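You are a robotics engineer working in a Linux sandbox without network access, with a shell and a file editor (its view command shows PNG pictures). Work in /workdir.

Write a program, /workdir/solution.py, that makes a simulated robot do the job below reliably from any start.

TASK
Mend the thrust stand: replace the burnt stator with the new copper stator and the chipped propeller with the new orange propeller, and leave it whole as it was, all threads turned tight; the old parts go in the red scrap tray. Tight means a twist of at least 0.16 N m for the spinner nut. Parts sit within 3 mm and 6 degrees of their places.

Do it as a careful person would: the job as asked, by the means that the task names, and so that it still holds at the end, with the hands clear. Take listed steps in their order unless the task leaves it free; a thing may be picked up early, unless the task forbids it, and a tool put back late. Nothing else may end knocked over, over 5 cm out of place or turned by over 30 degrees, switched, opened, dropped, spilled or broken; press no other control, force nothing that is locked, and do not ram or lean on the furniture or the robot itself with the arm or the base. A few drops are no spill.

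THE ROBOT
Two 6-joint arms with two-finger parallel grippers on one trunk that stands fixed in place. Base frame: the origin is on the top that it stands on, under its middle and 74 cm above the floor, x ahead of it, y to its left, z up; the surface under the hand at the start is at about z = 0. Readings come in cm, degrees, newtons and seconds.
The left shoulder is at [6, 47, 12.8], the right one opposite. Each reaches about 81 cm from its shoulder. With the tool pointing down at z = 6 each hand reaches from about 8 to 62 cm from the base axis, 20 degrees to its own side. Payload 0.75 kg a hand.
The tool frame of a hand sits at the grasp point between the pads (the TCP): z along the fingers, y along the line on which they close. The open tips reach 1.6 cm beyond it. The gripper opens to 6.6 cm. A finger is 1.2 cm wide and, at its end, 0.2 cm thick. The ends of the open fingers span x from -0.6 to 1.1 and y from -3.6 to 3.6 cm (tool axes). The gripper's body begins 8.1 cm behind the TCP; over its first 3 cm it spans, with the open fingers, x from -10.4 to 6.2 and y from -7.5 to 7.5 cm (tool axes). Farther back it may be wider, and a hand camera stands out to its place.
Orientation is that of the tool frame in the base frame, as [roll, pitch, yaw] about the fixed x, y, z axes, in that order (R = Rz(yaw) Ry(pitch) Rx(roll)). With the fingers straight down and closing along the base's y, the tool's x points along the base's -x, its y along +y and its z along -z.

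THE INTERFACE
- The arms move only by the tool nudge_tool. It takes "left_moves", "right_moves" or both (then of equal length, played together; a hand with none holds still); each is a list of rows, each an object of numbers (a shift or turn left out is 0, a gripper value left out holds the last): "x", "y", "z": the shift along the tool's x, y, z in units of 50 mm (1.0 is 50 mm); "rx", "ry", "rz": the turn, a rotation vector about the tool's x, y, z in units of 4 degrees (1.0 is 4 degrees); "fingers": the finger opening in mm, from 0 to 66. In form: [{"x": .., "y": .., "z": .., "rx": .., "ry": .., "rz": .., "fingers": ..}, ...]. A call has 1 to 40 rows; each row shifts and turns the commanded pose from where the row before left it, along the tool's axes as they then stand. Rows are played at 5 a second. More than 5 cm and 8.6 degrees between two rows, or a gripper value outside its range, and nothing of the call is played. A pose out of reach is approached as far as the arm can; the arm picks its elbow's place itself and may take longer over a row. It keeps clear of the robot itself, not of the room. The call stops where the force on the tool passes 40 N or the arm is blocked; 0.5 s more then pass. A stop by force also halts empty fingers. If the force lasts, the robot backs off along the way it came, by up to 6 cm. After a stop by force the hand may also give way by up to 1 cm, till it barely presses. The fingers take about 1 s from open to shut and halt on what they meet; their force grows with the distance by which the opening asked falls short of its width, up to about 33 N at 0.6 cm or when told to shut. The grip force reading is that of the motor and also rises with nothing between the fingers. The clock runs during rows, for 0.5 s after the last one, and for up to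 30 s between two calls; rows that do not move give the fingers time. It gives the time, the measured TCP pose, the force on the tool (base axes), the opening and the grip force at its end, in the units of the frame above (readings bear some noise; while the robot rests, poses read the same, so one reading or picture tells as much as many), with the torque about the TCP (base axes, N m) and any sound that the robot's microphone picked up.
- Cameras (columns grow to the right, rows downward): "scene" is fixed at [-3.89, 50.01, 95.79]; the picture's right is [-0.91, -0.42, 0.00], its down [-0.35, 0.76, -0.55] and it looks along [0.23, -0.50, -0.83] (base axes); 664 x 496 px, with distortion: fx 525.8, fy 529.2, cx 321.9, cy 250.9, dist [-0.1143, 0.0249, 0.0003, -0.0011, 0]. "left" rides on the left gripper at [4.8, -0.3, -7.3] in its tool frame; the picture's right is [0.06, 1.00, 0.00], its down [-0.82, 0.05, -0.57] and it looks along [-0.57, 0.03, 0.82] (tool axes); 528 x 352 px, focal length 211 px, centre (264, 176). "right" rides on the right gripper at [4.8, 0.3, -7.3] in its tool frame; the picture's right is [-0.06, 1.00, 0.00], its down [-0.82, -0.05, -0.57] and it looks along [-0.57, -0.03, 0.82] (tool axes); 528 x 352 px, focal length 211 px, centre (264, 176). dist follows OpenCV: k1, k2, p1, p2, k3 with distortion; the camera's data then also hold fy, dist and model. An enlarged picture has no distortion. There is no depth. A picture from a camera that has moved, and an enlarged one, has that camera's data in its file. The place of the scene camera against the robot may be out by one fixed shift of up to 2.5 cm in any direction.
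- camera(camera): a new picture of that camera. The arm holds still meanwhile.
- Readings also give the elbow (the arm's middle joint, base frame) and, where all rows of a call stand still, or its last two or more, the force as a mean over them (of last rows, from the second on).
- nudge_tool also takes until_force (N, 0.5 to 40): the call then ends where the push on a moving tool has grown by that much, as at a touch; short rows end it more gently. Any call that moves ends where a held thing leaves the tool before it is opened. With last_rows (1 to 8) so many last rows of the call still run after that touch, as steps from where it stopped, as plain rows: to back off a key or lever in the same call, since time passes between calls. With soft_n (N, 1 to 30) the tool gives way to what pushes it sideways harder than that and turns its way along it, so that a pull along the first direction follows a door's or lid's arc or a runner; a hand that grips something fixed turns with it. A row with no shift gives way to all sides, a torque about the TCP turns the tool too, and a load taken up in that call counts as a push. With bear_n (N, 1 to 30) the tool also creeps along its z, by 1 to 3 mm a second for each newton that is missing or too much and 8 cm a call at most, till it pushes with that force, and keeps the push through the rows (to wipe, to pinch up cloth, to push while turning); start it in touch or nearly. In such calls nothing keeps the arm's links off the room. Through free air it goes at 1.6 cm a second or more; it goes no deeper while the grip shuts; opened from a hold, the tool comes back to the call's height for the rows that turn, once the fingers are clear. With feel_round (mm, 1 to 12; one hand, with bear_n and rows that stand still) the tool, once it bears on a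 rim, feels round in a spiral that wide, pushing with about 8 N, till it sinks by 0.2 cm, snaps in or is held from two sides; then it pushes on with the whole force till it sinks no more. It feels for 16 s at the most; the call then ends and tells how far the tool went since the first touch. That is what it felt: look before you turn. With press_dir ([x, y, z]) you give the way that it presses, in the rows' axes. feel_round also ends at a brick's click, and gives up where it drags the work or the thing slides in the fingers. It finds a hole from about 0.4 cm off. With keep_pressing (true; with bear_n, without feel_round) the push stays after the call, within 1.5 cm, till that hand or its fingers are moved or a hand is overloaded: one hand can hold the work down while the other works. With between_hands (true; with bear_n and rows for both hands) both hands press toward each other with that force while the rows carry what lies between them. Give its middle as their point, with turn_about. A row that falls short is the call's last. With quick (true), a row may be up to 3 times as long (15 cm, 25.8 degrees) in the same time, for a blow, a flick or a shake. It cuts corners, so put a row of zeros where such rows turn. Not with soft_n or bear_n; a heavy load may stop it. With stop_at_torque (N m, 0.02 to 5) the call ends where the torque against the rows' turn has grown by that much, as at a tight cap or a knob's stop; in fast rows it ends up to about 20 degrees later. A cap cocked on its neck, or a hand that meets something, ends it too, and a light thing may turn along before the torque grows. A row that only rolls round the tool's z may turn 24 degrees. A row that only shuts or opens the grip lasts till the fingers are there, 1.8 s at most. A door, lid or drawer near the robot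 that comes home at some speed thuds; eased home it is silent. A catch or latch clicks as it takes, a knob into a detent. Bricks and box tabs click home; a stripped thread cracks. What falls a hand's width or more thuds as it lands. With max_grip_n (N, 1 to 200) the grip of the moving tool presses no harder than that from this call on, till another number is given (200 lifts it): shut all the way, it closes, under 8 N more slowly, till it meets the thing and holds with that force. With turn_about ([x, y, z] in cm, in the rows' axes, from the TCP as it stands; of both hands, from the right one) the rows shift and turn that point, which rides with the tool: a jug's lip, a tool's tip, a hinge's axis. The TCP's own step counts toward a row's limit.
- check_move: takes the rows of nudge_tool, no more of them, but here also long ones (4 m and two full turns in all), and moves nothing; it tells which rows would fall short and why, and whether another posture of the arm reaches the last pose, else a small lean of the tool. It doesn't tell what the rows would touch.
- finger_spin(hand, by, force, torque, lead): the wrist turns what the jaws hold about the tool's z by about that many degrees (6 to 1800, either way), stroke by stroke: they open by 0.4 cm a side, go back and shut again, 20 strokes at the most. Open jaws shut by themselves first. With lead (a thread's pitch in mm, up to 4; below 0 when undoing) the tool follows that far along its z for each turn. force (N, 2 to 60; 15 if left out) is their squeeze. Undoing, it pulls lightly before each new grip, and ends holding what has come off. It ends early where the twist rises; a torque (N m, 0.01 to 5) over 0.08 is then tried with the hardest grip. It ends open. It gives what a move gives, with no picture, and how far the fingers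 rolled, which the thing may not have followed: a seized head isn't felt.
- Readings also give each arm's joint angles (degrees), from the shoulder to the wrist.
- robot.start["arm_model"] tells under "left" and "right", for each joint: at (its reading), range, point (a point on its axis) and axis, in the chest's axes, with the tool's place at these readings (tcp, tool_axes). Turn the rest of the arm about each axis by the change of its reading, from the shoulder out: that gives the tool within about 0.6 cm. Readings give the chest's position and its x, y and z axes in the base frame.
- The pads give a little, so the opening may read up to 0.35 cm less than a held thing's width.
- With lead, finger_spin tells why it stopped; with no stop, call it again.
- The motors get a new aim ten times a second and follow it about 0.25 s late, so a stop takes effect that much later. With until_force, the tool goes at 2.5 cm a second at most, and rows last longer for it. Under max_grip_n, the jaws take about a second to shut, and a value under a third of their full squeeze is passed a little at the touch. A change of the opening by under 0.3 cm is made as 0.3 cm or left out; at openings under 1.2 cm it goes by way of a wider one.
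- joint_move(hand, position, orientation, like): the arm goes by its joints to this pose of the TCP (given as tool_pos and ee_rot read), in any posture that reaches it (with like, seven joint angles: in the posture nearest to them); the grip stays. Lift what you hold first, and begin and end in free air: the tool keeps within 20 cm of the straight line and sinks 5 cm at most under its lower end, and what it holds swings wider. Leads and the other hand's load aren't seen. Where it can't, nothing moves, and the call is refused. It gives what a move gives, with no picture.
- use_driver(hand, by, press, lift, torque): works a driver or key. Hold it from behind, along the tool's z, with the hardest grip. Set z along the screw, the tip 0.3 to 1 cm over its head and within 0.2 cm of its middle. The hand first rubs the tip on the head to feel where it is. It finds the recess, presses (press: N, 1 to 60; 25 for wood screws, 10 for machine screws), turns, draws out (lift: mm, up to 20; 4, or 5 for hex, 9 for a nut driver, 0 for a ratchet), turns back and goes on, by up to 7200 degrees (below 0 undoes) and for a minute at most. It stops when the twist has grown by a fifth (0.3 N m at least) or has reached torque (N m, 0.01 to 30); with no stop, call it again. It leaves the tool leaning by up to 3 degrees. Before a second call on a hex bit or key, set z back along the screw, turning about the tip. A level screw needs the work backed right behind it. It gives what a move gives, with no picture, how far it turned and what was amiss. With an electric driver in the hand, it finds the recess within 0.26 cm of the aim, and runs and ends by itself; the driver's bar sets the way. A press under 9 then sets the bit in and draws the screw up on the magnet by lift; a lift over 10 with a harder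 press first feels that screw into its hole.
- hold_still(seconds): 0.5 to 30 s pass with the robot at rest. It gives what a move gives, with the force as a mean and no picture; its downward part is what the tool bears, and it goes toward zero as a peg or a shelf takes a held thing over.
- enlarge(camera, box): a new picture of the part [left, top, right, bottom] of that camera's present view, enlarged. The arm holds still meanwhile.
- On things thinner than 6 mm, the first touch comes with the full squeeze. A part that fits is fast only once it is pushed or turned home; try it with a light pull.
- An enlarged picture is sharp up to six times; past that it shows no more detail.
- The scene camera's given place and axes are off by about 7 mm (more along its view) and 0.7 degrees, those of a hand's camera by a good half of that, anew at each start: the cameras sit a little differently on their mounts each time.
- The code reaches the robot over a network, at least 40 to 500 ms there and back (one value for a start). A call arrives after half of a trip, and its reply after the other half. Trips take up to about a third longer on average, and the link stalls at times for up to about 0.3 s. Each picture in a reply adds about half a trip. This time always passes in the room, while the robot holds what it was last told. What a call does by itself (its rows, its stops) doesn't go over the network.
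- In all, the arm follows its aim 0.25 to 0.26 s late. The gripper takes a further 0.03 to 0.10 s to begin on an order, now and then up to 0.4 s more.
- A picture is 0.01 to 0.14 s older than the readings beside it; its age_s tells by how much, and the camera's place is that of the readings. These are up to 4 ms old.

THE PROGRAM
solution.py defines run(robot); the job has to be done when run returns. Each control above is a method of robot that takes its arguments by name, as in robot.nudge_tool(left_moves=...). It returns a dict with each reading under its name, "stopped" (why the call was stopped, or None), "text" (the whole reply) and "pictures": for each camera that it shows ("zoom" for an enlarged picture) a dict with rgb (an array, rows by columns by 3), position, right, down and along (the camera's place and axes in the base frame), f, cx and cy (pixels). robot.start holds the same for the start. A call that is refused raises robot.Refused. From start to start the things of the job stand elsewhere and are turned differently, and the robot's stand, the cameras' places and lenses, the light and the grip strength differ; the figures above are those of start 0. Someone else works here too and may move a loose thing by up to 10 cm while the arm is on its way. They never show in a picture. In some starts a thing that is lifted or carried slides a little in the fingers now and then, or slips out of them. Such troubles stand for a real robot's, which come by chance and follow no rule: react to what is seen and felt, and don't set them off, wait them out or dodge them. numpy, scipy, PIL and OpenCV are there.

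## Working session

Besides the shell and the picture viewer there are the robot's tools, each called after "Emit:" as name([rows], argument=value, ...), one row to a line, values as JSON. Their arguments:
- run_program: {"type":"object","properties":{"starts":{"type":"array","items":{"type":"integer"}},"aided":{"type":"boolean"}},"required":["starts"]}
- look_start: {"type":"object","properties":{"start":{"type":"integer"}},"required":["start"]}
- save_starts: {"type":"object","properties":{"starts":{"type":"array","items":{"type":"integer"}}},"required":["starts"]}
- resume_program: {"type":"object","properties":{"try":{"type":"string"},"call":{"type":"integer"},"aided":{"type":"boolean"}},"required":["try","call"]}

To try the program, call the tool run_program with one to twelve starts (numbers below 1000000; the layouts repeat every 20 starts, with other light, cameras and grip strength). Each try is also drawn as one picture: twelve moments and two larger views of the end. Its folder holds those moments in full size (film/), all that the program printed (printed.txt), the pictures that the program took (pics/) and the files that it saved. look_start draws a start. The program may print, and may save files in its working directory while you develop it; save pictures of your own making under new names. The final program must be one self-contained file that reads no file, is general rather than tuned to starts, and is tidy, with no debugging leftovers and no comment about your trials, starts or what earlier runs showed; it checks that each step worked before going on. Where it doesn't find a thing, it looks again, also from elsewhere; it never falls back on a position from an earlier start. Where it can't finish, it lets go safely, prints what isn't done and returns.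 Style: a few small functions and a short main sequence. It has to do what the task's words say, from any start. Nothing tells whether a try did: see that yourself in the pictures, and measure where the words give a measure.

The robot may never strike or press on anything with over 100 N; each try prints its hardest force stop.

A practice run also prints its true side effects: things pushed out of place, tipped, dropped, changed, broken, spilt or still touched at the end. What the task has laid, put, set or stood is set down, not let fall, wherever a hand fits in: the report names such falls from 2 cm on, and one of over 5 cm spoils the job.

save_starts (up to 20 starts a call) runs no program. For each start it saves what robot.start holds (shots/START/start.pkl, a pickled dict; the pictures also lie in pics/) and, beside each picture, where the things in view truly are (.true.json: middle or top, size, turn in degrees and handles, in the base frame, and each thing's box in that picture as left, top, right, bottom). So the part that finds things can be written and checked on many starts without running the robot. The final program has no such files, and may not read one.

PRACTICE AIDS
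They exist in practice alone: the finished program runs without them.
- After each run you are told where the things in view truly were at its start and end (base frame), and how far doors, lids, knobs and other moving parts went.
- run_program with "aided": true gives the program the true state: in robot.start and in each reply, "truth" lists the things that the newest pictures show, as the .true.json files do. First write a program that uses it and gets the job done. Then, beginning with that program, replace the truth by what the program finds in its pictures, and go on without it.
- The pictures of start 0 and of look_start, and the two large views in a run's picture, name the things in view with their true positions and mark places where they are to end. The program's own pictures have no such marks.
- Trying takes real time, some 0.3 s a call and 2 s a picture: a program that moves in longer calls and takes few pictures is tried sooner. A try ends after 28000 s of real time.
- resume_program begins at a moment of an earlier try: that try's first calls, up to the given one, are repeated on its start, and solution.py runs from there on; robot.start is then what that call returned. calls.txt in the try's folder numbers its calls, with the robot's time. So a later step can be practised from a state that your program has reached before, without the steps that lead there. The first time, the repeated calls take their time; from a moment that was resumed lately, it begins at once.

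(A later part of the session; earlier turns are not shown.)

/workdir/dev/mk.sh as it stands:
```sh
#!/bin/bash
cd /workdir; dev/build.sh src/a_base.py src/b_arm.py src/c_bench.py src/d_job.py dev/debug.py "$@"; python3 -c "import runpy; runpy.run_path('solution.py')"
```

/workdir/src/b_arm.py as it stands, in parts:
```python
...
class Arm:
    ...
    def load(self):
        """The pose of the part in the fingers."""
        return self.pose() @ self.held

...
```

```bash
cd /workdir && cat src/d_job.py; cat dev/drop2.py; cat dev/debug.py
```

```text
# ---------------------------------------------------------------- the job

STROKE = 150  # the wrist turns the nut between this angle and its opposite
TWIST = 0.2  # N m at which it stops tightening; the stop comes a little later, so the nut ends tighter
TRIES = [(0, 0, 0)] * 2 + [(0.13 * np.cos(a), 0.13 * np.sin(a), 0) for a in np.radians([0, 120, 240, 60, 180, 300])]


class Job(Bench):
    """The handling of the parts."""

    tight_at = np.inf  # the height at which the nut was seen when it was tight

    # taking a part

    def approach(self, part, grasp):
        """Brings the open fingers round a part, looking on the way whether it is still there."""
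        arm, pose = self.arm, self.places[part]
        arm.fingers(part.width + 1.6)
        if self.on_shaft(pose):
            arm.travel(raised(pose @ grasp, SHAFT_TOP + 0.3 - pose[2, 3]))
            self.sight_shaft(part)
            pose = self.as_seen(pose)
        else:
            for height, span in ((part.height + 1.5, 1.2), (0.6, 0.5)):
                arm.travel(raised(pose @ grasp, height))
                seen = self.inspect(part, pose, span)
                if seen is None and upright(pose):
                    raise Lost("the %s has been moved" % part.name)
                pose = pose if seen is None else seen
        arm.settle(pose @ grasp)
        arm.held = inv(arm.pose()) @ pose

    def check_hold(self):
        """Looks how the part sits in the fingers; tells whether it could be made out."""
        for span in (0.7, 1.4):
            pose = self.inspect(self.arm.part, self.arm.load(), span, 0.9, 1.5)
            if pose is not None:
                self.arm.held = inv(self.arm.pose()) @ pose
                return True
        return False

    def lift(self):
        pose = self.arm.load()
        self.arm.move(raised(self.arm.pose(), SHAFT_TOP + 0.8 - pose[2, 3] if self.on_shaft(pose) else 2.0), 0.5, free=False)
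        self.check_hold()

    def pick(self, part, spot):
        """Takes a part in a way that suits the spot where it is to go; tells whether there is such a way."""
        if part is NUT and self.on_shaft(self.places[NUT]):
            self.unscrew()
        else:
            plan = self.plan(part, spot(part), [self.nearest(self.stand)] if part is NUT and spot == self.seat else self.arms)
            if plan is None:
                return False
            self.use(plan[0])
            self.approach(part, plan[1])
            self.arm.shut_on(part)
        self.lift()
        return True

    # putting it down

    def turned_goal(self, goal):
        arm = self.arm
        return self.best_turn(arm, arm.part, goal, inv(arm.held), self.obstacles(arm.part))[1]

    def let_go(self, pose):
        arm, part = self.arm, self.arm.part
        arm.fingers(part.width + 1.6)
        self.places[part] = pose
        arm.move(raised(arm.pose(), SHAFT_TOP + 0.3 - pose[2, 3] if self.on_shaft(pose) else part.height + 1.5), 1.0)

    def set_down(self, spot):
        """Sets the held part down on the table or in the tray, and checks that it lies there."""
        arm, part = self.arm, self.arm.part
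        for _ in range(3):
            goal = self.turned_goal(spot(part))
            arm.travel(arm.gate(goal @ inv(arm.held) @ frame((-3, 0, 0))))
            if self.still_free(goal):
                break
        else:
            goal = self.turned_goal(spot(part))
        arm.travel(raised(goal, 4) @ inv(arm.held))
        self.check_hold()
        arm.settle(raised(goal, 0.05) @ inv(arm.held), 0.2, 0.5)
        self.let_go(goal)
        pose = self.inspect(part, goal, 1.2)
        if pose is None:
            raise Lost("the %s does not lie where it was put" % part.name)
        self.places[part] = frame(pose[:3, 3] - goal[:3, 3]) @ goal
        return True

    # putting it on the shaft

    def over_shaft(self, goal):
        """Measures the held part against the shaft's tip and brings it right over that."""
        arm, high = self.arm, raised(goal, SHAFT_TOP + 0.8 - goal[2, 3])
        T = high @ inv(arm.held)
        inward = T[:3, 1] * np.sign(T[:3, 1] @ (arm.shoulder - T[:3, 3]))
        aside = inward * (arm.part.width / 2 + 0.9) - unit(T[:3, 0] * [1, 1, 0])
        for share in (1.0, 1.3, 1.6):
            with suppress(Stuck):
                arm.travel(frame(share * aside) @ high @ inv(arm.held))
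            if self.check_hold() and self.sight_shaft():
                break
        arm.move(self.as_seen(high) @ inv(arm.held), 0.7)

    def enter(self, goal, z, offset):
        """Lowers the held part onto an end that it meets with its foot at z; tells whether it has gone over that."""
        arm, z = self.arm, z + (self.as_seen(goal) - goal)[2, 3]
        goal = frame(offset) @ self.as_seen(goal)
        arm.settle(raised(goal, z + 0.35 - goal[2, 3]) @ inv(arm.held), 0.25, 0.06)
        arm.dip(z - 1.2 - arm.load()[2, 3], free=False)
        return arm.load()[2, 3] < z - 0.6

    def run_down(self, goal):
        """Takes the held part over the shaft's tip and ledges and down to its seat; tells whether it has got there."""
        arm, part = self.arm, self.arm.part
        if not all(any(self.enter(goal, z, offset) for offset in TRIES) for z in (SHAFT_TOP - part.hollow, *part.ledges)):
            return False
        for height, step in ((0.4, 0.4), (-0.2, 0.1)):
            if not arm.move(raised(self.as_seen(goal), height) @ inv(arm.held), step, free=False):
                break
        return (arm.load() - self.as_seen(goal))[2, 3] < 0.9

    def slide_on(self, spot):
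        """Slides the held part down the shaft to its seat; tells whether it sits there, and turned as it should."""
        part = self.arm.part
        for _ in range(3):
            goal = self.turned_goal(spot(part))
            self.over_shaft(goal)
            if self.run_down(goal):
                break
            self.lift()
        else:
            return not self.set_down(self.free_spot)
        self.let_go(goal)
        if not self.confirm_on_shaft(part):
            self.find_again(part)
        place = self.places[part]
        return abs(place - goal)[2, 3] < 0.1 and (not part.blade or abs(place[:3, 0] @ goal[:3, 1]) < np.sin(np.radians(3)))

    # the nut

    def nut_grasp(self, pose, angle):
        """The tool's pose for the nut at a pose, with the wrist at an angle."""
        yaw = heading(pose[:3, 3] - self.arm.shoulder) - angle
        return tool_at(pose[:3, 3] + [0, 0, NUT.grip], yaw) @ frame((0.15, 0, 0))

    def grip_nut(self, guess, angle):
        """Takes a new grip on the nut on its thread, with the wrist at an angle; returns the nut's pose as seen."""
        arm = self.arm
        arm.fingers(NUT.width + 1.4)
        arm.roll(angle)
        pose = self.inspect(NUT, guess, 0.6, 0.6)
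        pose = guess if pose is None else pose
        arm.settle(self.nut_grasp(pose, angle), 0.25, 0.1)
        arm.held = inv(arm.pose()) @ pose
        arm.shut_on(NUT)
        return pose

    def comes_off(self):
        """Tries the nut with a light pull."""
        start = self.arm.pose()
        self.arm.dip(1.2, free=False)
        if (self.arm.pose() - start)[2, 3] > 0.2:
            return True
        self.arm.move(start, 0.5, free=False)
        return False

    def unscrew(self):
        """Turns the nut back, stroke by stroke, till it is free in the fingers."""
        arm, pose = self.use(self.nearest(self.stand)), self.places[NUT]
        arm.fingers(NUT.width + 1.4)
        arm.travel(raised(self.nut_grasp(pose, STROKE), NUT.height + 0.6))
        arm.move(raised(self.nut_grasp(pose, STROKE), 0.6), 1.0)
        for stroke in range(16):
            pose = self.grip_nut(pose, STROKE)
            self.tight_at = min(self.tight_at, pose[2, 3])
            arm.roll(-STROKE, 20 if stroke else 12)
            if max(pose[2, 3] - self.tight_at, stroke * PITCH * STROKE / 180) > 0.5 and self.comes_off():
                return
        raise Failed("the spinner nut does not come off")

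    def start_thread(self, spot):
        """Sets the held nut on the shaft and turns it till its thread holds; tells whether it does."""
        arm, top = self.arm, raised(spot(NUT), THREAD_TOP - NUT.seat)
        for offset in TRIES[1:5]:
            goal = top @ turned(heading((self.nut_grasp(top, -STROKE) @ arm.held)[:3, 0]) - heading(top[:3, 0]))
            self.over_shaft(goal)
            self.enter(goal, SHAFT_TOP, offset)
            arm.roll(STROKE, 12, stop_at_torque=TWIST)
            if not self.comes_off():
                self.places[NUT] = top
                return True
        return not self.set_down(self.free_spot)

    def screw_on(self, spot):
        """Runs the held nut down till the twist stops two strokes running; tells whether it is then at its old height."""
        if not self.start_thread(spot):
            return False
        arm, pose, stops = self.arm, self.as_seen(self.places[NUT]), 0
        for _ in range(20):
            pose = self.grip_nut(pose, -STROKE)
            left = pose[2, 3] - self.tight_at
            angle, pace = (30, 4) if stops else (195, 5) if left < 0.2 else (2 * STROKE, 20)
            arm.roll(angle - STROKE, pace, stop_at_torque=TWIST)
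            stops = stops + 1 if "torque" in (arm.reply["stopped"] or "") else 0
            if stops == 2:
                arm.fingers(NUT.width + 1.4)
                arm.move(raised(arm.pose(), NUT.height + 0.6), 1.0)
                return left < 0.25
        raise Failed("the spinner nut does not get tight")

    # whole steps

    def bring(self, part, spot, put):
        """Takes a part to its spot and puts it there, anew for as long as something goes wrong or it does not sit well."""
        self.tried.clear()
        lost = False
        for _ in range(10):
            try:
                if lost:
                    self.find_again(part)
                lost = False
                self.unload()
                if self.pick(part, spot):
                    if put(spot):
                        return
                elif spot != self.free_spot:
                    self.put_aside(part)
            except (Lost, Stuck) as trouble:
                print("Trying again:", trouble)
                lost = lost or isinstance(trouble, Lost)
        raise Failed("the %s cannot be brought to its place" % part.name)

    def put_aside(self, part):
        self.bring(part, self.free_spot, self.set_down)

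    def scrap(self, part):
        self.bring(part, self.tray_spot, self.set_down)

    def mount(self, part):
        self.bring(part, self.seat, self.screw_on if part is NUT else self.slide_on)

    def unload(self):
        """Lets go safely of whatever is held."""
        arm = self.arm
        if arm and arm.part and self.on_shaft(arm.load()) and arm.load()[2, 3] < SHAFT_TOP - arm.part.hollow:
            self.let_go(arm.load())
        elif arm and arm.part:
            self.set_down(self.free_spot)

    def withdraw(self):
        self.unload()
        for arm in self.arms:
            arm.park()


STEPS = [("put_aside", NUT), ("put_aside", WASHER), ("scrap", OLD_PROP), ("put_aside", HUB), ("put_aside", BELL), ("scrap", OLD_STATOR),
         ("mount", NEW_STATOR), ("mount", BELL), ("mount", HUB), ("mount", NEW_PROP), ("mount", WASHER), ("mount", NUT)]


def run(robot):
    job, steps = Job(robot), list(STEPS)
    try:
        job.explore()
        while steps:
            getattr(job, steps[0][0])(steps[0][1])
            steps.pop(0)
        print("The thrust stand is mended.")
    except (Failed, robot.Refused) as trouble:
        print("Stopped:", trouble)
        print("Not done:", "; ".join("%s the %s" % (action.replace("_", " "), part.name) for action, part in steps))
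    try:
        job.withdraw()
    except (Failed, robot.Refused) as trouble:
        print("The hands could not be taken away:", trouble)


# ---- dev: emulated slip of the bell over the shaft ----
_trace(Bench, 'confirm_hanging', extra=lambda s, r: '%s truth %s' % (_fmt(s.places[BELL] @ frame((0, 0, 1.65))), LOG.truth.get('motor bell')))
_check, _n = Job.check_hold, [0]
def _check2(self):
    arm = self.arm; r = _check(self)
    if arm.part is BELL and arm.load()[2, 3] > 14 and apart(arm.load(), self.stand) < 6:
        _n[0] += 1; rng = np.random.default_rng(int(abs(self.stand[0, 3] * 1000)))
        if _n[0] == rng.choice([1, 1, 2]):
            a, d = rng.uniform(0, 6.28), rng.uniform(0.5, 1.4)
            arm.move(frame(np.r_[(self.as_seen(self.stand) - arm.load())[:2, 3] + [d * np.cos(a), d * np.sin(a)], 0.5]) @ arm.pose(), 1.0)
            arm.fingers(6.6); raise Lost('emulated slip %d' % _n[0])
    return r
Job.check_hold = _check2


# ---- dev debug ----
import time as _t, functools as _f
OUT = open('out.txt', 'w')
_depth = [0]; _ARMS = {}
def say(*a): print('%4d %s' % (len(LOG.log) - 1, '  ' * _depth[0]), *a, file=OUT, flush=True)
def _foot(part):
    t = LOG.truth.get(part.name)
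    return None if t is None else np.array(t['centre']) - [0, 0, part.height / 2]
def _tr(part):
    t = LOG.truth.get(part.name)
    return '-' if t is None else '%s yaw %s tilt %s' % (_foot(part), t.get('yaw'), t.get('tilt'))
def _fmt(x):
    if isinstance(x, Part): return x.name
    if isinstance(x, Arm): return x.side
    if isinstance(x, View): return 'view'
    if isinstance(x, np.ndarray) and x.shape == (4, 4):
        z = x[:3, 2]; s = 1 if z[2] > 0 else -1
        return '<%s %.1f t%.1f>' % (x[:3, 3], heading(s * x[:3, 0]), np.degrees(np.arccos(min(1, abs(z[2])))))
    if isinstance(x, (tuple, list)): return '(%s)' % ', '.join(map(_fmt, x)) if len(x) < 5 else '[%d]' % len(x)
    if isinstance(x, float): return '%.3f' % x
    if callable(x): return getattr(x, '__name__', 'f')
    return str(x)
def _trace(cls, name, before=False, extra=None):
    if not hasattr(cls, name): return
    fn = getattr(cls, name)
    @_f.wraps(fn)
    def w(self, *a, **k):
        if before: say('>', name, *map(_fmt, a), 't=%s' % LOG.log[-1][2].get('time_s', '')); _depth[0] += 1
        try: r = fn(self, *a, **k)
        except Exception as e:
            say('!', name, repr(e)); raise
        finally: _depth[0] -= before
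        if not before or r is not None: say(name, *([] if before else map(_fmt, a)), '->', _fmt(r), extra(self, r, *a) if extra else '')
        return r
    setattr(cls, name, w)
for _nm in ('explore', 'unscrew', 'put_aside', 'scrap', 'mount', 'screw_on', 'set_down', 'slide_on', 'find', 'find_again', 'start_thread', 'withdraw'): _trace(Job, _nm, True)
_state = lambda arm: 'at %s gap %.2f F %s M %s' % (_fmt(arm.pose() @ frame(TIP)), arm.gap, arm.reply[arm.side + '_force'], arm.reply[arm.side + '_moment'][2])
_trace(Bench, 'inspect', extra=lambda s, r, part, *a: 'score %.2f truth %s' % (_last[0], _tr(part)))
_trace(Bench, 'sight_shaft', extra=lambda s, r, *a: 'score %.2f d %s' % (_last[0], (s.seen[s.arm] - s.stand)[:3, 3]))
_trace(Bench, 'find_tray', extra=lambda s, r, *a: '%s truth %s %s' % (_fmt(s.tray), LOG.truth.get('red scrap tray', {}).get('centre'), LOG.truth.get('red scrap tray', {}).get('yaw')))
for _nm in ('plan', 'sightings', 'free_spot', 'still_free', 'confirm_on_shaft'): _trace(Bench, _nm)
_trace(Bench, 'calibrate', extra=lambda s, r, arm, *a: '%s views %d err %s' % (_fmt(s.stand), len(arm.plate_views), arm.error))
_trace(Job, 'enter', extra=lambda s, r, goal, z, o: 'depth %s F %s' % ((s.arm.load() - s.as_seen(raised(goal, z - goal[2, 3])))[:3, 3], s.arm.reply[s.arm.side + '_force'][2]))
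_trace(Job, 'comes_off', extra=lambda s, r: _state(s.arm))
_trace(Arm, 'find_fingers', extra=lambda s, r: '%.2f %s' % (s.fingers_seen, (inv(s.mount) @ s.lens)[:3, 3])); _trace(Job, 'run_down', extra=lambda s, r, g: '%s' % (s.arm.load() - s.as_seen(g))[:3, 3]); _trace(Arm, 'shut_on', extra=lambda s, r, p: _state(s)); _trace(Arm, 'roll', extra=lambda s, r, *a: 'q6 %.1f %s' % (s.q[5], _state(s)))
_trace(Arm, 'settle', extra=lambda s, r, T, *a: 'miss %s tilt %.1f F %s' % ((s.pose() @ frame(TIP) - T @ frame(TIP))[:3, 3], angle_between(s.pose(), T), s.reply[s.side + '_force']))
_last = [0]; _locate = View.locate
def _loc(self, *a, **k):
    r = _locate(self, *a, **k); _last[0] = r[1]; return r
View.locate = _loc
```

```bash
cd /workdir && dev/mk.sh dev/drop2.py && wc -l solution.py && cat dev/o.sh && cat dev/wrap.py
```

```text
1382 solution.py
#!/bin/bash
# o.sh RUN FROM TO [width]
awk -v a=$2 -v b=$3 '$1>=a && $1<=b' /workdir/runs/$1/out.txt | sed 's/  */ /g; s/\[ /[/g; s/ t0.0>/>/g' | cut -c1-${4:-170}


# ---- dev wrapper ----
import pickle as _pickle, time as _time, traceback as _tb, sys as _sys, zlib as _zlib
np.set_printoptions(suppress=True, linewidth=220, precision=2, floatmode='fixed', sign=' ')
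class _Log:
    def __init__(s, robot, past=()):
        s._r = robot; s.Refused = robot.Refused; s.past = list(past); s.start = past[0][2] if past else robot.start
        s.log = [('start', {}, s.start)]; s.truth = {}; s.note(s.start)
    def note(s, r):
        for t in r.get('truth') or []:
            if 'centre' in t: s.truth[t['name']] = t
    def __getattr__(s, name):
        def call(**k):
            r = s.past[len(s.log)][2] if len(s.log) < len(s.past) else getattr(s._r, name)(**k)
            s.log.append((name, k, r)); s.note(r)
            if r.get('stopped'): print('   [call %d %s stopped: %s]' % (len(s.log) - 1, name, r['stopped']))
            if 'sound' in r: print('   [call %d sound: %s]' % (len(s.log) - 1, r['sound']))
            return r
        return call
_run = run
def run(robot):
    past = ()
    if globals().get('RESUME'): past = _pickle.load(open('/workdir/runs/%s/log.pkl' % RESUME[0], 'rb'))[:RESUME[1] + 1]
    L = _Log(robot, past); globals()['LOG'] = L
    try: _run(L)
    except Exception: _tb.print_exc(file=_sys.stdout)
    finally: _pickle.dump(L.log, open('log.pkl', 'wb'))
```

Emit:
run_program(starts=[16,9,18,14], aided=true)

```text
start 16: the program ran to its end; ended at 1126 s after 625 calls; force stops 0; side effects: none; picture: runs/023_start16/film.png
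truly, at the start (base frame, cm): new copper stator middle [14.2, -27.2, 1.2], turned 12.0 degrees; motor bell middle [30.0, -3.0, 8.5], turned -90.0 degrees; knurled drive hub middle [30.0, -3.0, 10.7], turned -90.0 degrees; new orange propeller middle [33.0, -26.1, 0.6], turned 3.0 degrees; red prop washer middle [30.0, -3.0, 12.8], turned -90.0 degrees; spinner nut middle [30.0, -3.0, 14.9], turned -90.0 degrees; burnt stator middle [30.0, -3.0, 7.8], turned -90.0 degrees; chipped propeller middle [30.0, -3.0, 11.9], turned -90.0 degrees; red scrap tray top [33.7, 26.5, 0.4], turned -115.0 degrees; red scrap tray middle [33.7, 26.5, 1.5], turned -115.0 degrees; thrust stand leaflet middle [64.3, -8.0, 13.3], turned -91.0 degrees
truly, at the end (base frame, cm): new copper stator middle [30.0, -3.0, 7.8], turned 0.0 degrees; motor bell middle [30.0, -3.1, 8.5], turned 150.0 degrees; knurled drive hub middle [30.0, -3.0, 10.7], turned -102.0 degrees; new orange propeller middle [30.0, -2.9, 11.9], turned 89.0 degrees; red prop washer middle [30.0, -3.0, 12.8], turned -90.0 degrees; spinner nut middle [30.0, -3.0, 14.9], turned -159.0 degrees; burnt stator middle [31.3, 27.8, 1.6], turned 5.0 degrees; chipped propeller middle [36.3, 25.2, 1.0], turned -116.0 degrees; red scrap tray top [33.7, 26.5, 0.4], turned -115.0 degrees; red scrap tray middle [33.7, 26.5, 1.5], turned -115.0 degrees
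   [call 252 nudge_tool stopped: stopped in row 11 (right hand): the held thing left the tool; the commanded pose is now the measured one]
Trying again: the motor bell has slipped from the fingers
Trying again: emulated slip 1
   [call 613 nudge_tool stopped: stopped in row 25 (right hand): the torque grew by the amount asked; the commanded pose is now the measured one]
   [call 621 nudge_tool stopped: stopped in row 3 (right hand): the torque grew by the amount asked; the commanded pose is now the measured one]
The thrust stand is mended.

start 9: the program ran to its end; ended at 1111 s after 537 calls; force stops 0; side effects: none; picture: runs/023_start9/film.png
truly, at the start (base frame, cm): new copper stator middle [29.5, -27.5, 1.2], turned -164.0 degrees; motor bell middle [30.0, -8.0, 8.5], turned -90.0 degrees; knurled drive hub middle [30.0, -8.0, 10.7], turned -90.0 degrees; new orange propeller middle [40.7, -47.4, 0.6], turned -25.0 degrees; red prop washer middle [30.0, -8.0, 12.8], turned -90.0 degrees; spinner nut middle [30.0, -8.0, 14.9], turned -90.0 degrees; burnt stator middle [30.0, -8.0, 7.8], turned -90.0 degrees; chipped propeller middle [30.0, -8.0, 11.9], turned -90.0 degrees; red scrap tray top [33.7, 27.4, 0.4], turned -85.0 degrees; thrust stand leaflet middle [51.4, -16.7, 13.3], turned -102.0 degrees; red scrap tray middle [33.7, 27.4, 1.5], turned -85.0 degrees
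truly, at the end (base frame, cm): new copper stator middle [30.0, -8.0, 7.8], turned -150.0 degrees; motor bell middle [30.1, -8.0, 8.5], turned -150.0 degrees; knurled drive hub middle [30.0, -8.0, 10.7], turned -90.0 degrees; new orange propeller middle [30.1, -8.0, 11.9], turned 89.0 degrees; red prop washer middle [30.0, -8.0, 12.8], turned -90.0 degrees; spinner nut middle [30.0, -8.0, 14.9], turned 9.0 degrees; burnt stator middle [36.0, 27.3, 1.6], turned 6.0 degrees; chipped propeller middle [30.6, 26.8, 1.0], turned -84.0 degrees; red scrap tray top [33.7, 27.4, 0.4], turned -85.0 degrees; red scrap tray middle [33.7, 27.4, 1.5], turned -85.0 degrees; thrust stand leaflet middle [51.4, -16.7, 13.3], turned -102.0 degrees
Trying again: emulated slip 1
   [call 525 nudge_tool stopped: stopped in row 36 (right hand): the torque grew by the amount asked; the commanded pose is now the measured one]
   [call 531 nudge_tool stopped: stopped in row 3 (right hand): the torque grew by the amount asked; the commanded pose is now the measured one]
The thrust stand is mended.

start 18: the program ran to its end; ended at 1037 s after 594 calls; force stops 0; side effects: none; picture: runs/023_start18/film.png
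truly, at the start (base frame, cm): new copper stator middle [9.8, -28.3, 1.2], turned 59.0 degrees; motor bell middle [30.0, -8.0, 8.5], turned -90.0 degrees; knurled drive hub middle [30.0, -8.0, 10.7], turned -90.0 degrees; new orange propeller middle [38.0, -24.4, 0.6], turned -133.0 degrees; red prop washer middle [30.0, -8.0, 12.8], turned -90.0 degrees; spinner nut middle [30.0, -8.0, 14.9], turned -90.0 degrees; burnt stator middle [30.0, -8.0, 7.8], turned -90.0 degrees; chipped propeller middle [30.0, -8.0, 11.9], turned -90.0 degrees; red scrap tray top [31.2, 28.0, 0.4], turned -79.0 degrees; red scrap tray middle [31.2, 28.0, 1.5], turned -79.0 degrees; thrust stand leaflet middle [64.1, -15.1, 13.3], turned -97.0 degrees
truly, at the end (base frame, cm): new copper stator middle [30.0, -8.0, 7.8], turned 60.0 degrees; motor bell middle [30.0, -8.0, 8.5], turned 89.0 degrees; knurled drive hub middle [30.0, -8.0, 10.7], turned -88.0 degrees; new orange propeller middle [30.0, -8.0, 11.9], turned -90.0 degrees; red prop washer middle [30.0, -8.0, 12.8], turned -90.0 degrees; spinner nut middle [30.0, -8.0, 14.9], turned 57.0 degrees; burnt stator middle [33.9, 27.9, 1.6], turned 11.0 degrees; chipped propeller middle [28.4, 26.8, 1.0], turned -92.0 degrees; red scrap tray top [31.2, 28.0, 0.4], turned -79.0 degrees; red scrap tray middle [31.2, 28.0, 1.5], turned -79.0 degrees; thrust stand leaflet middle [64.1, -15.1, 13.3], turned -97.0 degrees
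Trying again: the fingers have missed the chipped propeller
Trying again: emulated slip 1
   [call 287 nudge_tool stopped: stopped in row 3 (right hand): the held thing left the tool; the commanded pose is now the measured one]
Trying again: the motor bell has slipped from the fingers
Trying again: the new copper stator has been moved
   [call 583 nudge_tool stopped: stopped in row 35 (right hand): the torque grew by the amount asked; the commanded pose is now the measured one]
   [call 590 nudge_tool stopped: stopped in row 3 (right hand): the torque grew by the amount asked; the commanded pose is now the measured one]
The thrust stand is mended.

start 14: the program ran to its end; ended at 1092 s after 647 calls; force stops 0; side effects: none; picture: runs/023_start14/film.png
truly, at the start (base frame, cm): new copper stator middle [25.3, -18.8, 1.2], turned 27.0 degrees; motor bell middle [30.0, -3.0, 8.5], turned -90.0 degrees; knurled drive hub middle [30.0, -3.0, 10.7], turned -90.0 degrees; new orange propeller middle [20.1, -41.0, 0.6], turned 73.0 degrees; red prop washer middle [30.0, -3.0, 12.8], turned -90.0 degrees; spinner nut middle [30.0, -3.0, 14.9], turned -90.0 degrees; burnt stator middle [30.0, -3.0, 7.8], turned -90.0 degrees; chipped propeller middle [30.0, -3.0, 11.9], turned -90.0 degrees; red scrap tray top [38.1, 28.8, 0.4], turned -86.0 degrees; red scrap tray middle [38.1, 28.8, 1.5], turned -86.0 degrees; thrust stand leaflet middle [59.0, -14.7, 13.3], turned -79.0 degrees
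truly, at the end (base frame, cm): new copper stator middle [30.0, -3.1, 7.8], turned 31.0 degrees; motor bell middle [30.1, -3.0, 8.5], turned 151.0 degrees; knurled drive hub middle [30.0, -3.0, 10.7], turned -91.0 degrees; new orange propeller middle [30.0, -3.0, 11.9], turned -90.0 degrees; red prop washer middle [30.0, -3.0, 12.8], turned -69.0 degrees; spinner nut middle [30.0, -3.0, 14.9], turned 22.0 degrees; burnt stator middle [40.1, 28.7, 1.6], turned 4.0 degrees; chipped propeller middle [34.7, 28.2, 1.0], turned -87.0 degrees; red scrap tray top [38.1, 28.8, 0.4], turned -86.0 degrees; red scrap tray middle [38.1, 28.8, 1.5], turned -86.0 degrees; thrust stand leaflet middle [59.0, -14.7, 13.3], turned -79.0 degrees
Trying again: emulated slip 1
Trying again: the red prop washer has been moved
   [call 635 nudge_tool stopped: stopped in row 25 (right hand): the torque grew by the amount asked; the commanded pose is now the measured one]
   [call 643 nudge_tool stopped: stopped in row 3 (right hand): the torque grew by the amount asked; the commanded pose is now the measured one]
The thrust stand is mended.
```

View /workdir/runs/023_start16/film.png

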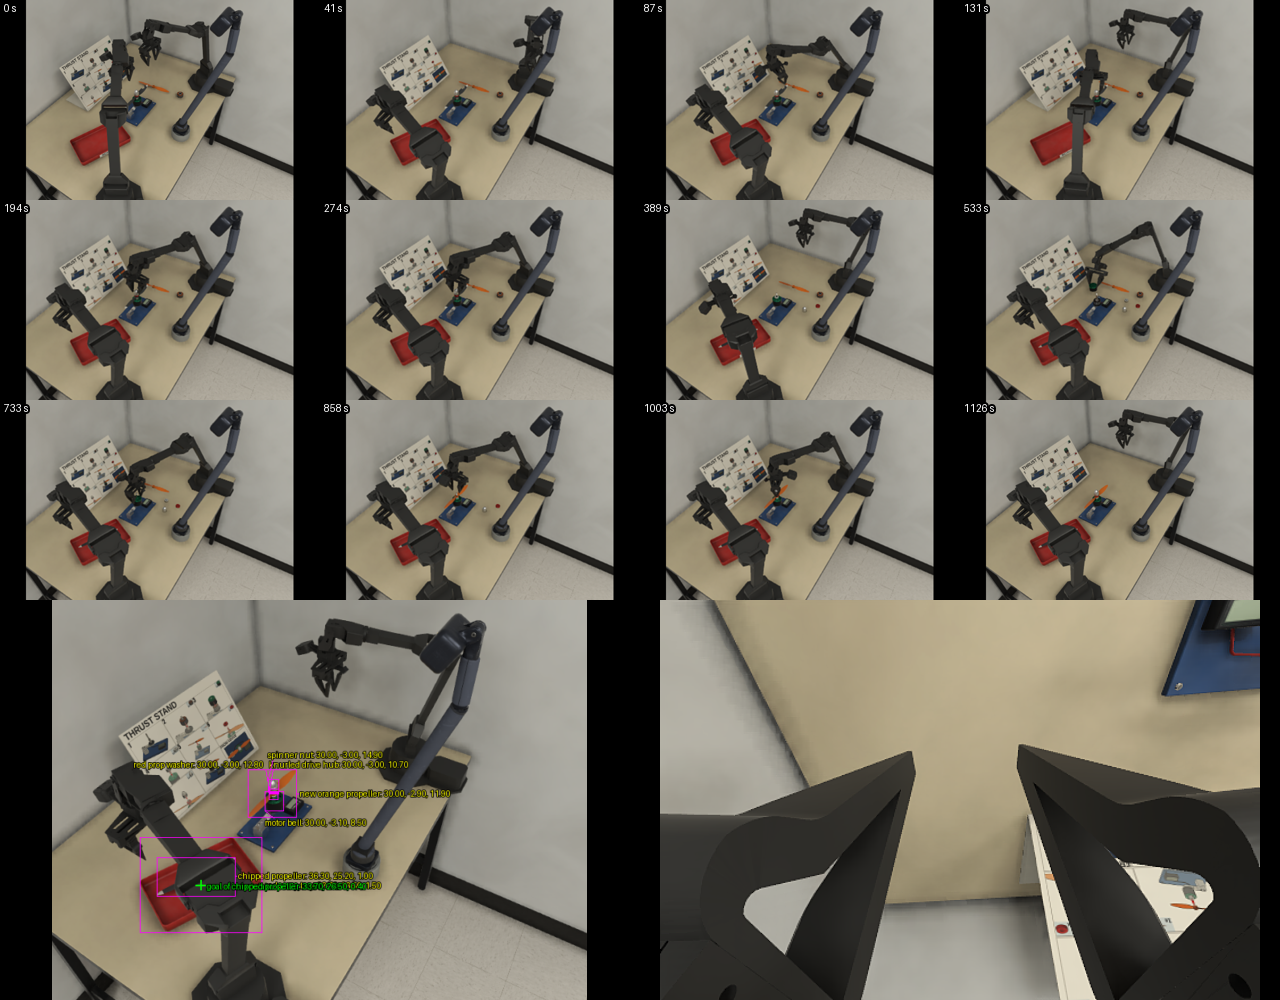

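```bash
cd /workdir
grep -n "missed" -B12 runs/023_start18/out.txt | sed 's/  */ /g; s/\[ /[/g' | cut -c1-190 | head -40
```

```text
72- 167 inspect red prop washer <[28.72 -7.46 14.78] 1.4 t1.0> 0.700 0.900 1.500 -> <[28.77 -7.34 14.94] 1.4 t0.3> score 0.69 truth [30.00 -8.10 15.05] yaw -90.0 tilt 1
73- 167 > set_down free_spot t=
74- 167 free_spot red prop washer -> <[15.50 -19.00 0.00] 0.0 t0.0> 
75- 170 still_free <[15.50 -19.00 0.00] 0.0 t0.0> -> True 
76- 173 inspect red prop washer <[15.65 -19.15 3.93] 0.0 t0.4> 0.700 0.900 1.500 -> <[15.65 -19.17 3.81] 0.0 t0.6> score 0.74 truth [16.50 -19.50 3.95] yaw -91.0 tilt 1
77- 175 settle <[15.50 -18.85 1.91] 90.0 t0.3> 0.200 0.500 -> None miss [-0.03 -0.05 -0.09] tilt 0.4 F [0.2, 1.6, 3.7]
78- 178 inspect red prop washer <[15.50 -19.00 0.00] 0.0 t0.0> 1.200 -> <[15.53 -19.07 -0.09] 0.0 t0.0> score 0.75 truth [16.40 -19.40 0.05] yaw -91.0 tilt 0
79- 178 set_down -> True 
80- 178 > scrap chipped propeller t=
81- 178 plan chipped propeller <[26.07 27.88 0.40] 102.0 t0.0> (left, right) -> (left, <[1.04 0.00 1.92] -0.0 t30.0>) 
82- 184 sight_shaft chipped propeller -> True score 0.45 d [-0.10 0.21 0.13]
83- 186 settle <[28.85 -6.10 13.36] 91.2 t30.0> -> None miss [0.01 0.05 0.12] tilt 0.3 F [6.2, -9.9, 0.3]
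84: 188 ! shut_on Lost('the fingers have missed the chipped propeller')
```

```bash
cd /workdir && dev/o.sh 023_start18 178 215 200; python3 - <<'E'
import pickle
L=pickle.load(open('runs/023_start18/log.pkl','rb'))
for i in range(183,191):
    n,k,r=L[i]
    t={x['name']:x for x in r.get('truth') or [] if 'centre' in x}
    print(i,n,r.get('left_finger_gap'),r.get('left_force'),r.get('left_tool_pos'),r.get('stopped'), t.get('chipped propeller',{}).get('centre'), t.get('chipped propeller',{}).get('yaw'))
E
ls runs/023_start18/pics | head -0; grep -n "^18[0-9]" runs/023_start18/calls.txt | cut -c1-120
```

```text
 178 inspect red prop washer <[15.50 -19.00 0.00] 0.0> 1.200 -> <[15.53 -19.07 -0.09] 0.0> score 0.75 truth [16.40 -19.40 0.05] yaw -91.0 tilt 0
 178 set_down -> True 
 178 > scrap chipped propeller t=
 178 plan chipped propeller <[26.07 27.88 0.40] 102.0> (left, right) -> (left, <[1.04 0.00 1.92] -0.0 t30.0>) 
 184 sight_shaft chipped propeller -> True score 0.45 d [-0.10 0.21 0.13]
 186 settle <[28.85 -6.10 13.36] 91.2 t30.0> -> None miss [0.01 0.05 0.12] tilt 0.3 F [6.2, -9.9, 0.3]
 188 ! shut_on Lost('the fingers have missed the chipped propeller')
 188 > find_again chipped propeller t=349.6
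 195 inspect chipped propeller <[28.87 -7.14 11.43] 91.2> 0.500 0.500 -> <[28.81 -7.21 11.38] 98.9> score 0.38 truth [29.90 -8.00 11.35] yaw -90.0 tilt 0
 195 confirm_on_shaft chipped propeller -> True 
 195 plan chipped propeller <[26.07 27.88 0.40] 102.0> (left, right) -> (left, <[0.33 -0.00 2.17] 180.0 t20.0>) 
 199 sight_shaft chipped propeller -> True score 0.30 d [-0.04 0.28 0.05]
 202 settle <[28.88 -6.75 13.53] -81.1 t20.0> -> None miss [-0.03 0.02 -0.02] tilt 0.4 F [6.7, -14.5, 2.4]
 203 shut_on chipped propeller -> None at <[28.96 -7.00 11.88] -81.4 t20.0> gap 1.85 F [6.8, -14.2, 1.7] M -0.01
 205 inspect chipped propeller <[28.99 -7.04 15.48] 99.1 t0.6> 0.700 0.900 1.500 -> <[29.00 -7.09 15.36] 99.1 t0.9> score 0.57 truth [30.00 -8.00 15.45] yaw -89.0 tilt 1
 205 > set_down tray_spot t=
 208 still_free <[26.07 27.88 0.40] 102.0> -> True 
 211 inspect chipped propeller <[26.10 27.82 4.43] 101.8 t0.2> 0.700 0.900 1.500 -> <[26.06 27.85 4.37] 101.8 t0.3> score 0.58 truth [28.30 26.90 4.65] yaw -92.0 tilt 0
 213 settle <[25.98 28.28 2.74] -78.2 t19.8> 0.200 0.500 -> None miss [0.04 0.01 -0.05] tilt 0.4 F [0.6, -1.2, 4.2]
183 nudge_tool 3.6 [6.9, -10.7, 0.9] [30.19, -7.26, 14.93] None [30.0, -8.0, 11.9] -90.0
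184 enlarge None None None None [30.0, -8.0, 11.9] -90.0
185 nudge_tool 3.6 [6.4, -11.2, 1.0] [29.98, -6.99, 13.16] None [30.0, -8.0, 11.9] -90.0
186 nudge_tool 3.6 [6.2, -9.9, 0.3] [29.98, -6.92, 12.75] None [30.0, -8.0, 11.9] -90.0
187 nudge_tool 0.73 [6.0, -8.5, -0.1] [29.94, -6.91, 13.27] None [29.9, -8.0, 11.9] -90.0
188 nudge_tool 3.64 [3.9, -6.9, 0.2] [29.89, -6.94, 13.3] None [29.9, -8.0, 11.9] -90.0
189 nudge_tool 3.64 [3.2, -6.6, 0.7] [29.88, -6.94, 13.31] None [29.9, -8.0, 11.9] -90.0
190 nudge_tool 3.64 [0.6, -1.5, -2.7] [29.89, -7.08, 16.73] None [29.9, -8.0, 11.9] -90.0
180:180 333.8 s nudge_tool
181:181 335.3 s nudge_tool
182:182 341.5 s nudge_tool
183:183 342.6 s nudge_tool
184:184 342.9 s enlarge
185:185 344.6 s nudge_tool
186:186 346.5 s nudge_tool
187:187 348.2 s nudge_tool
188:188 349.6 s nudge_tool
189:189 350.7 s nudge_tool
```

```bash
cd /workdir && dev/mk.sh && wc -l solution.py
```

```text
1367 solution.py
```

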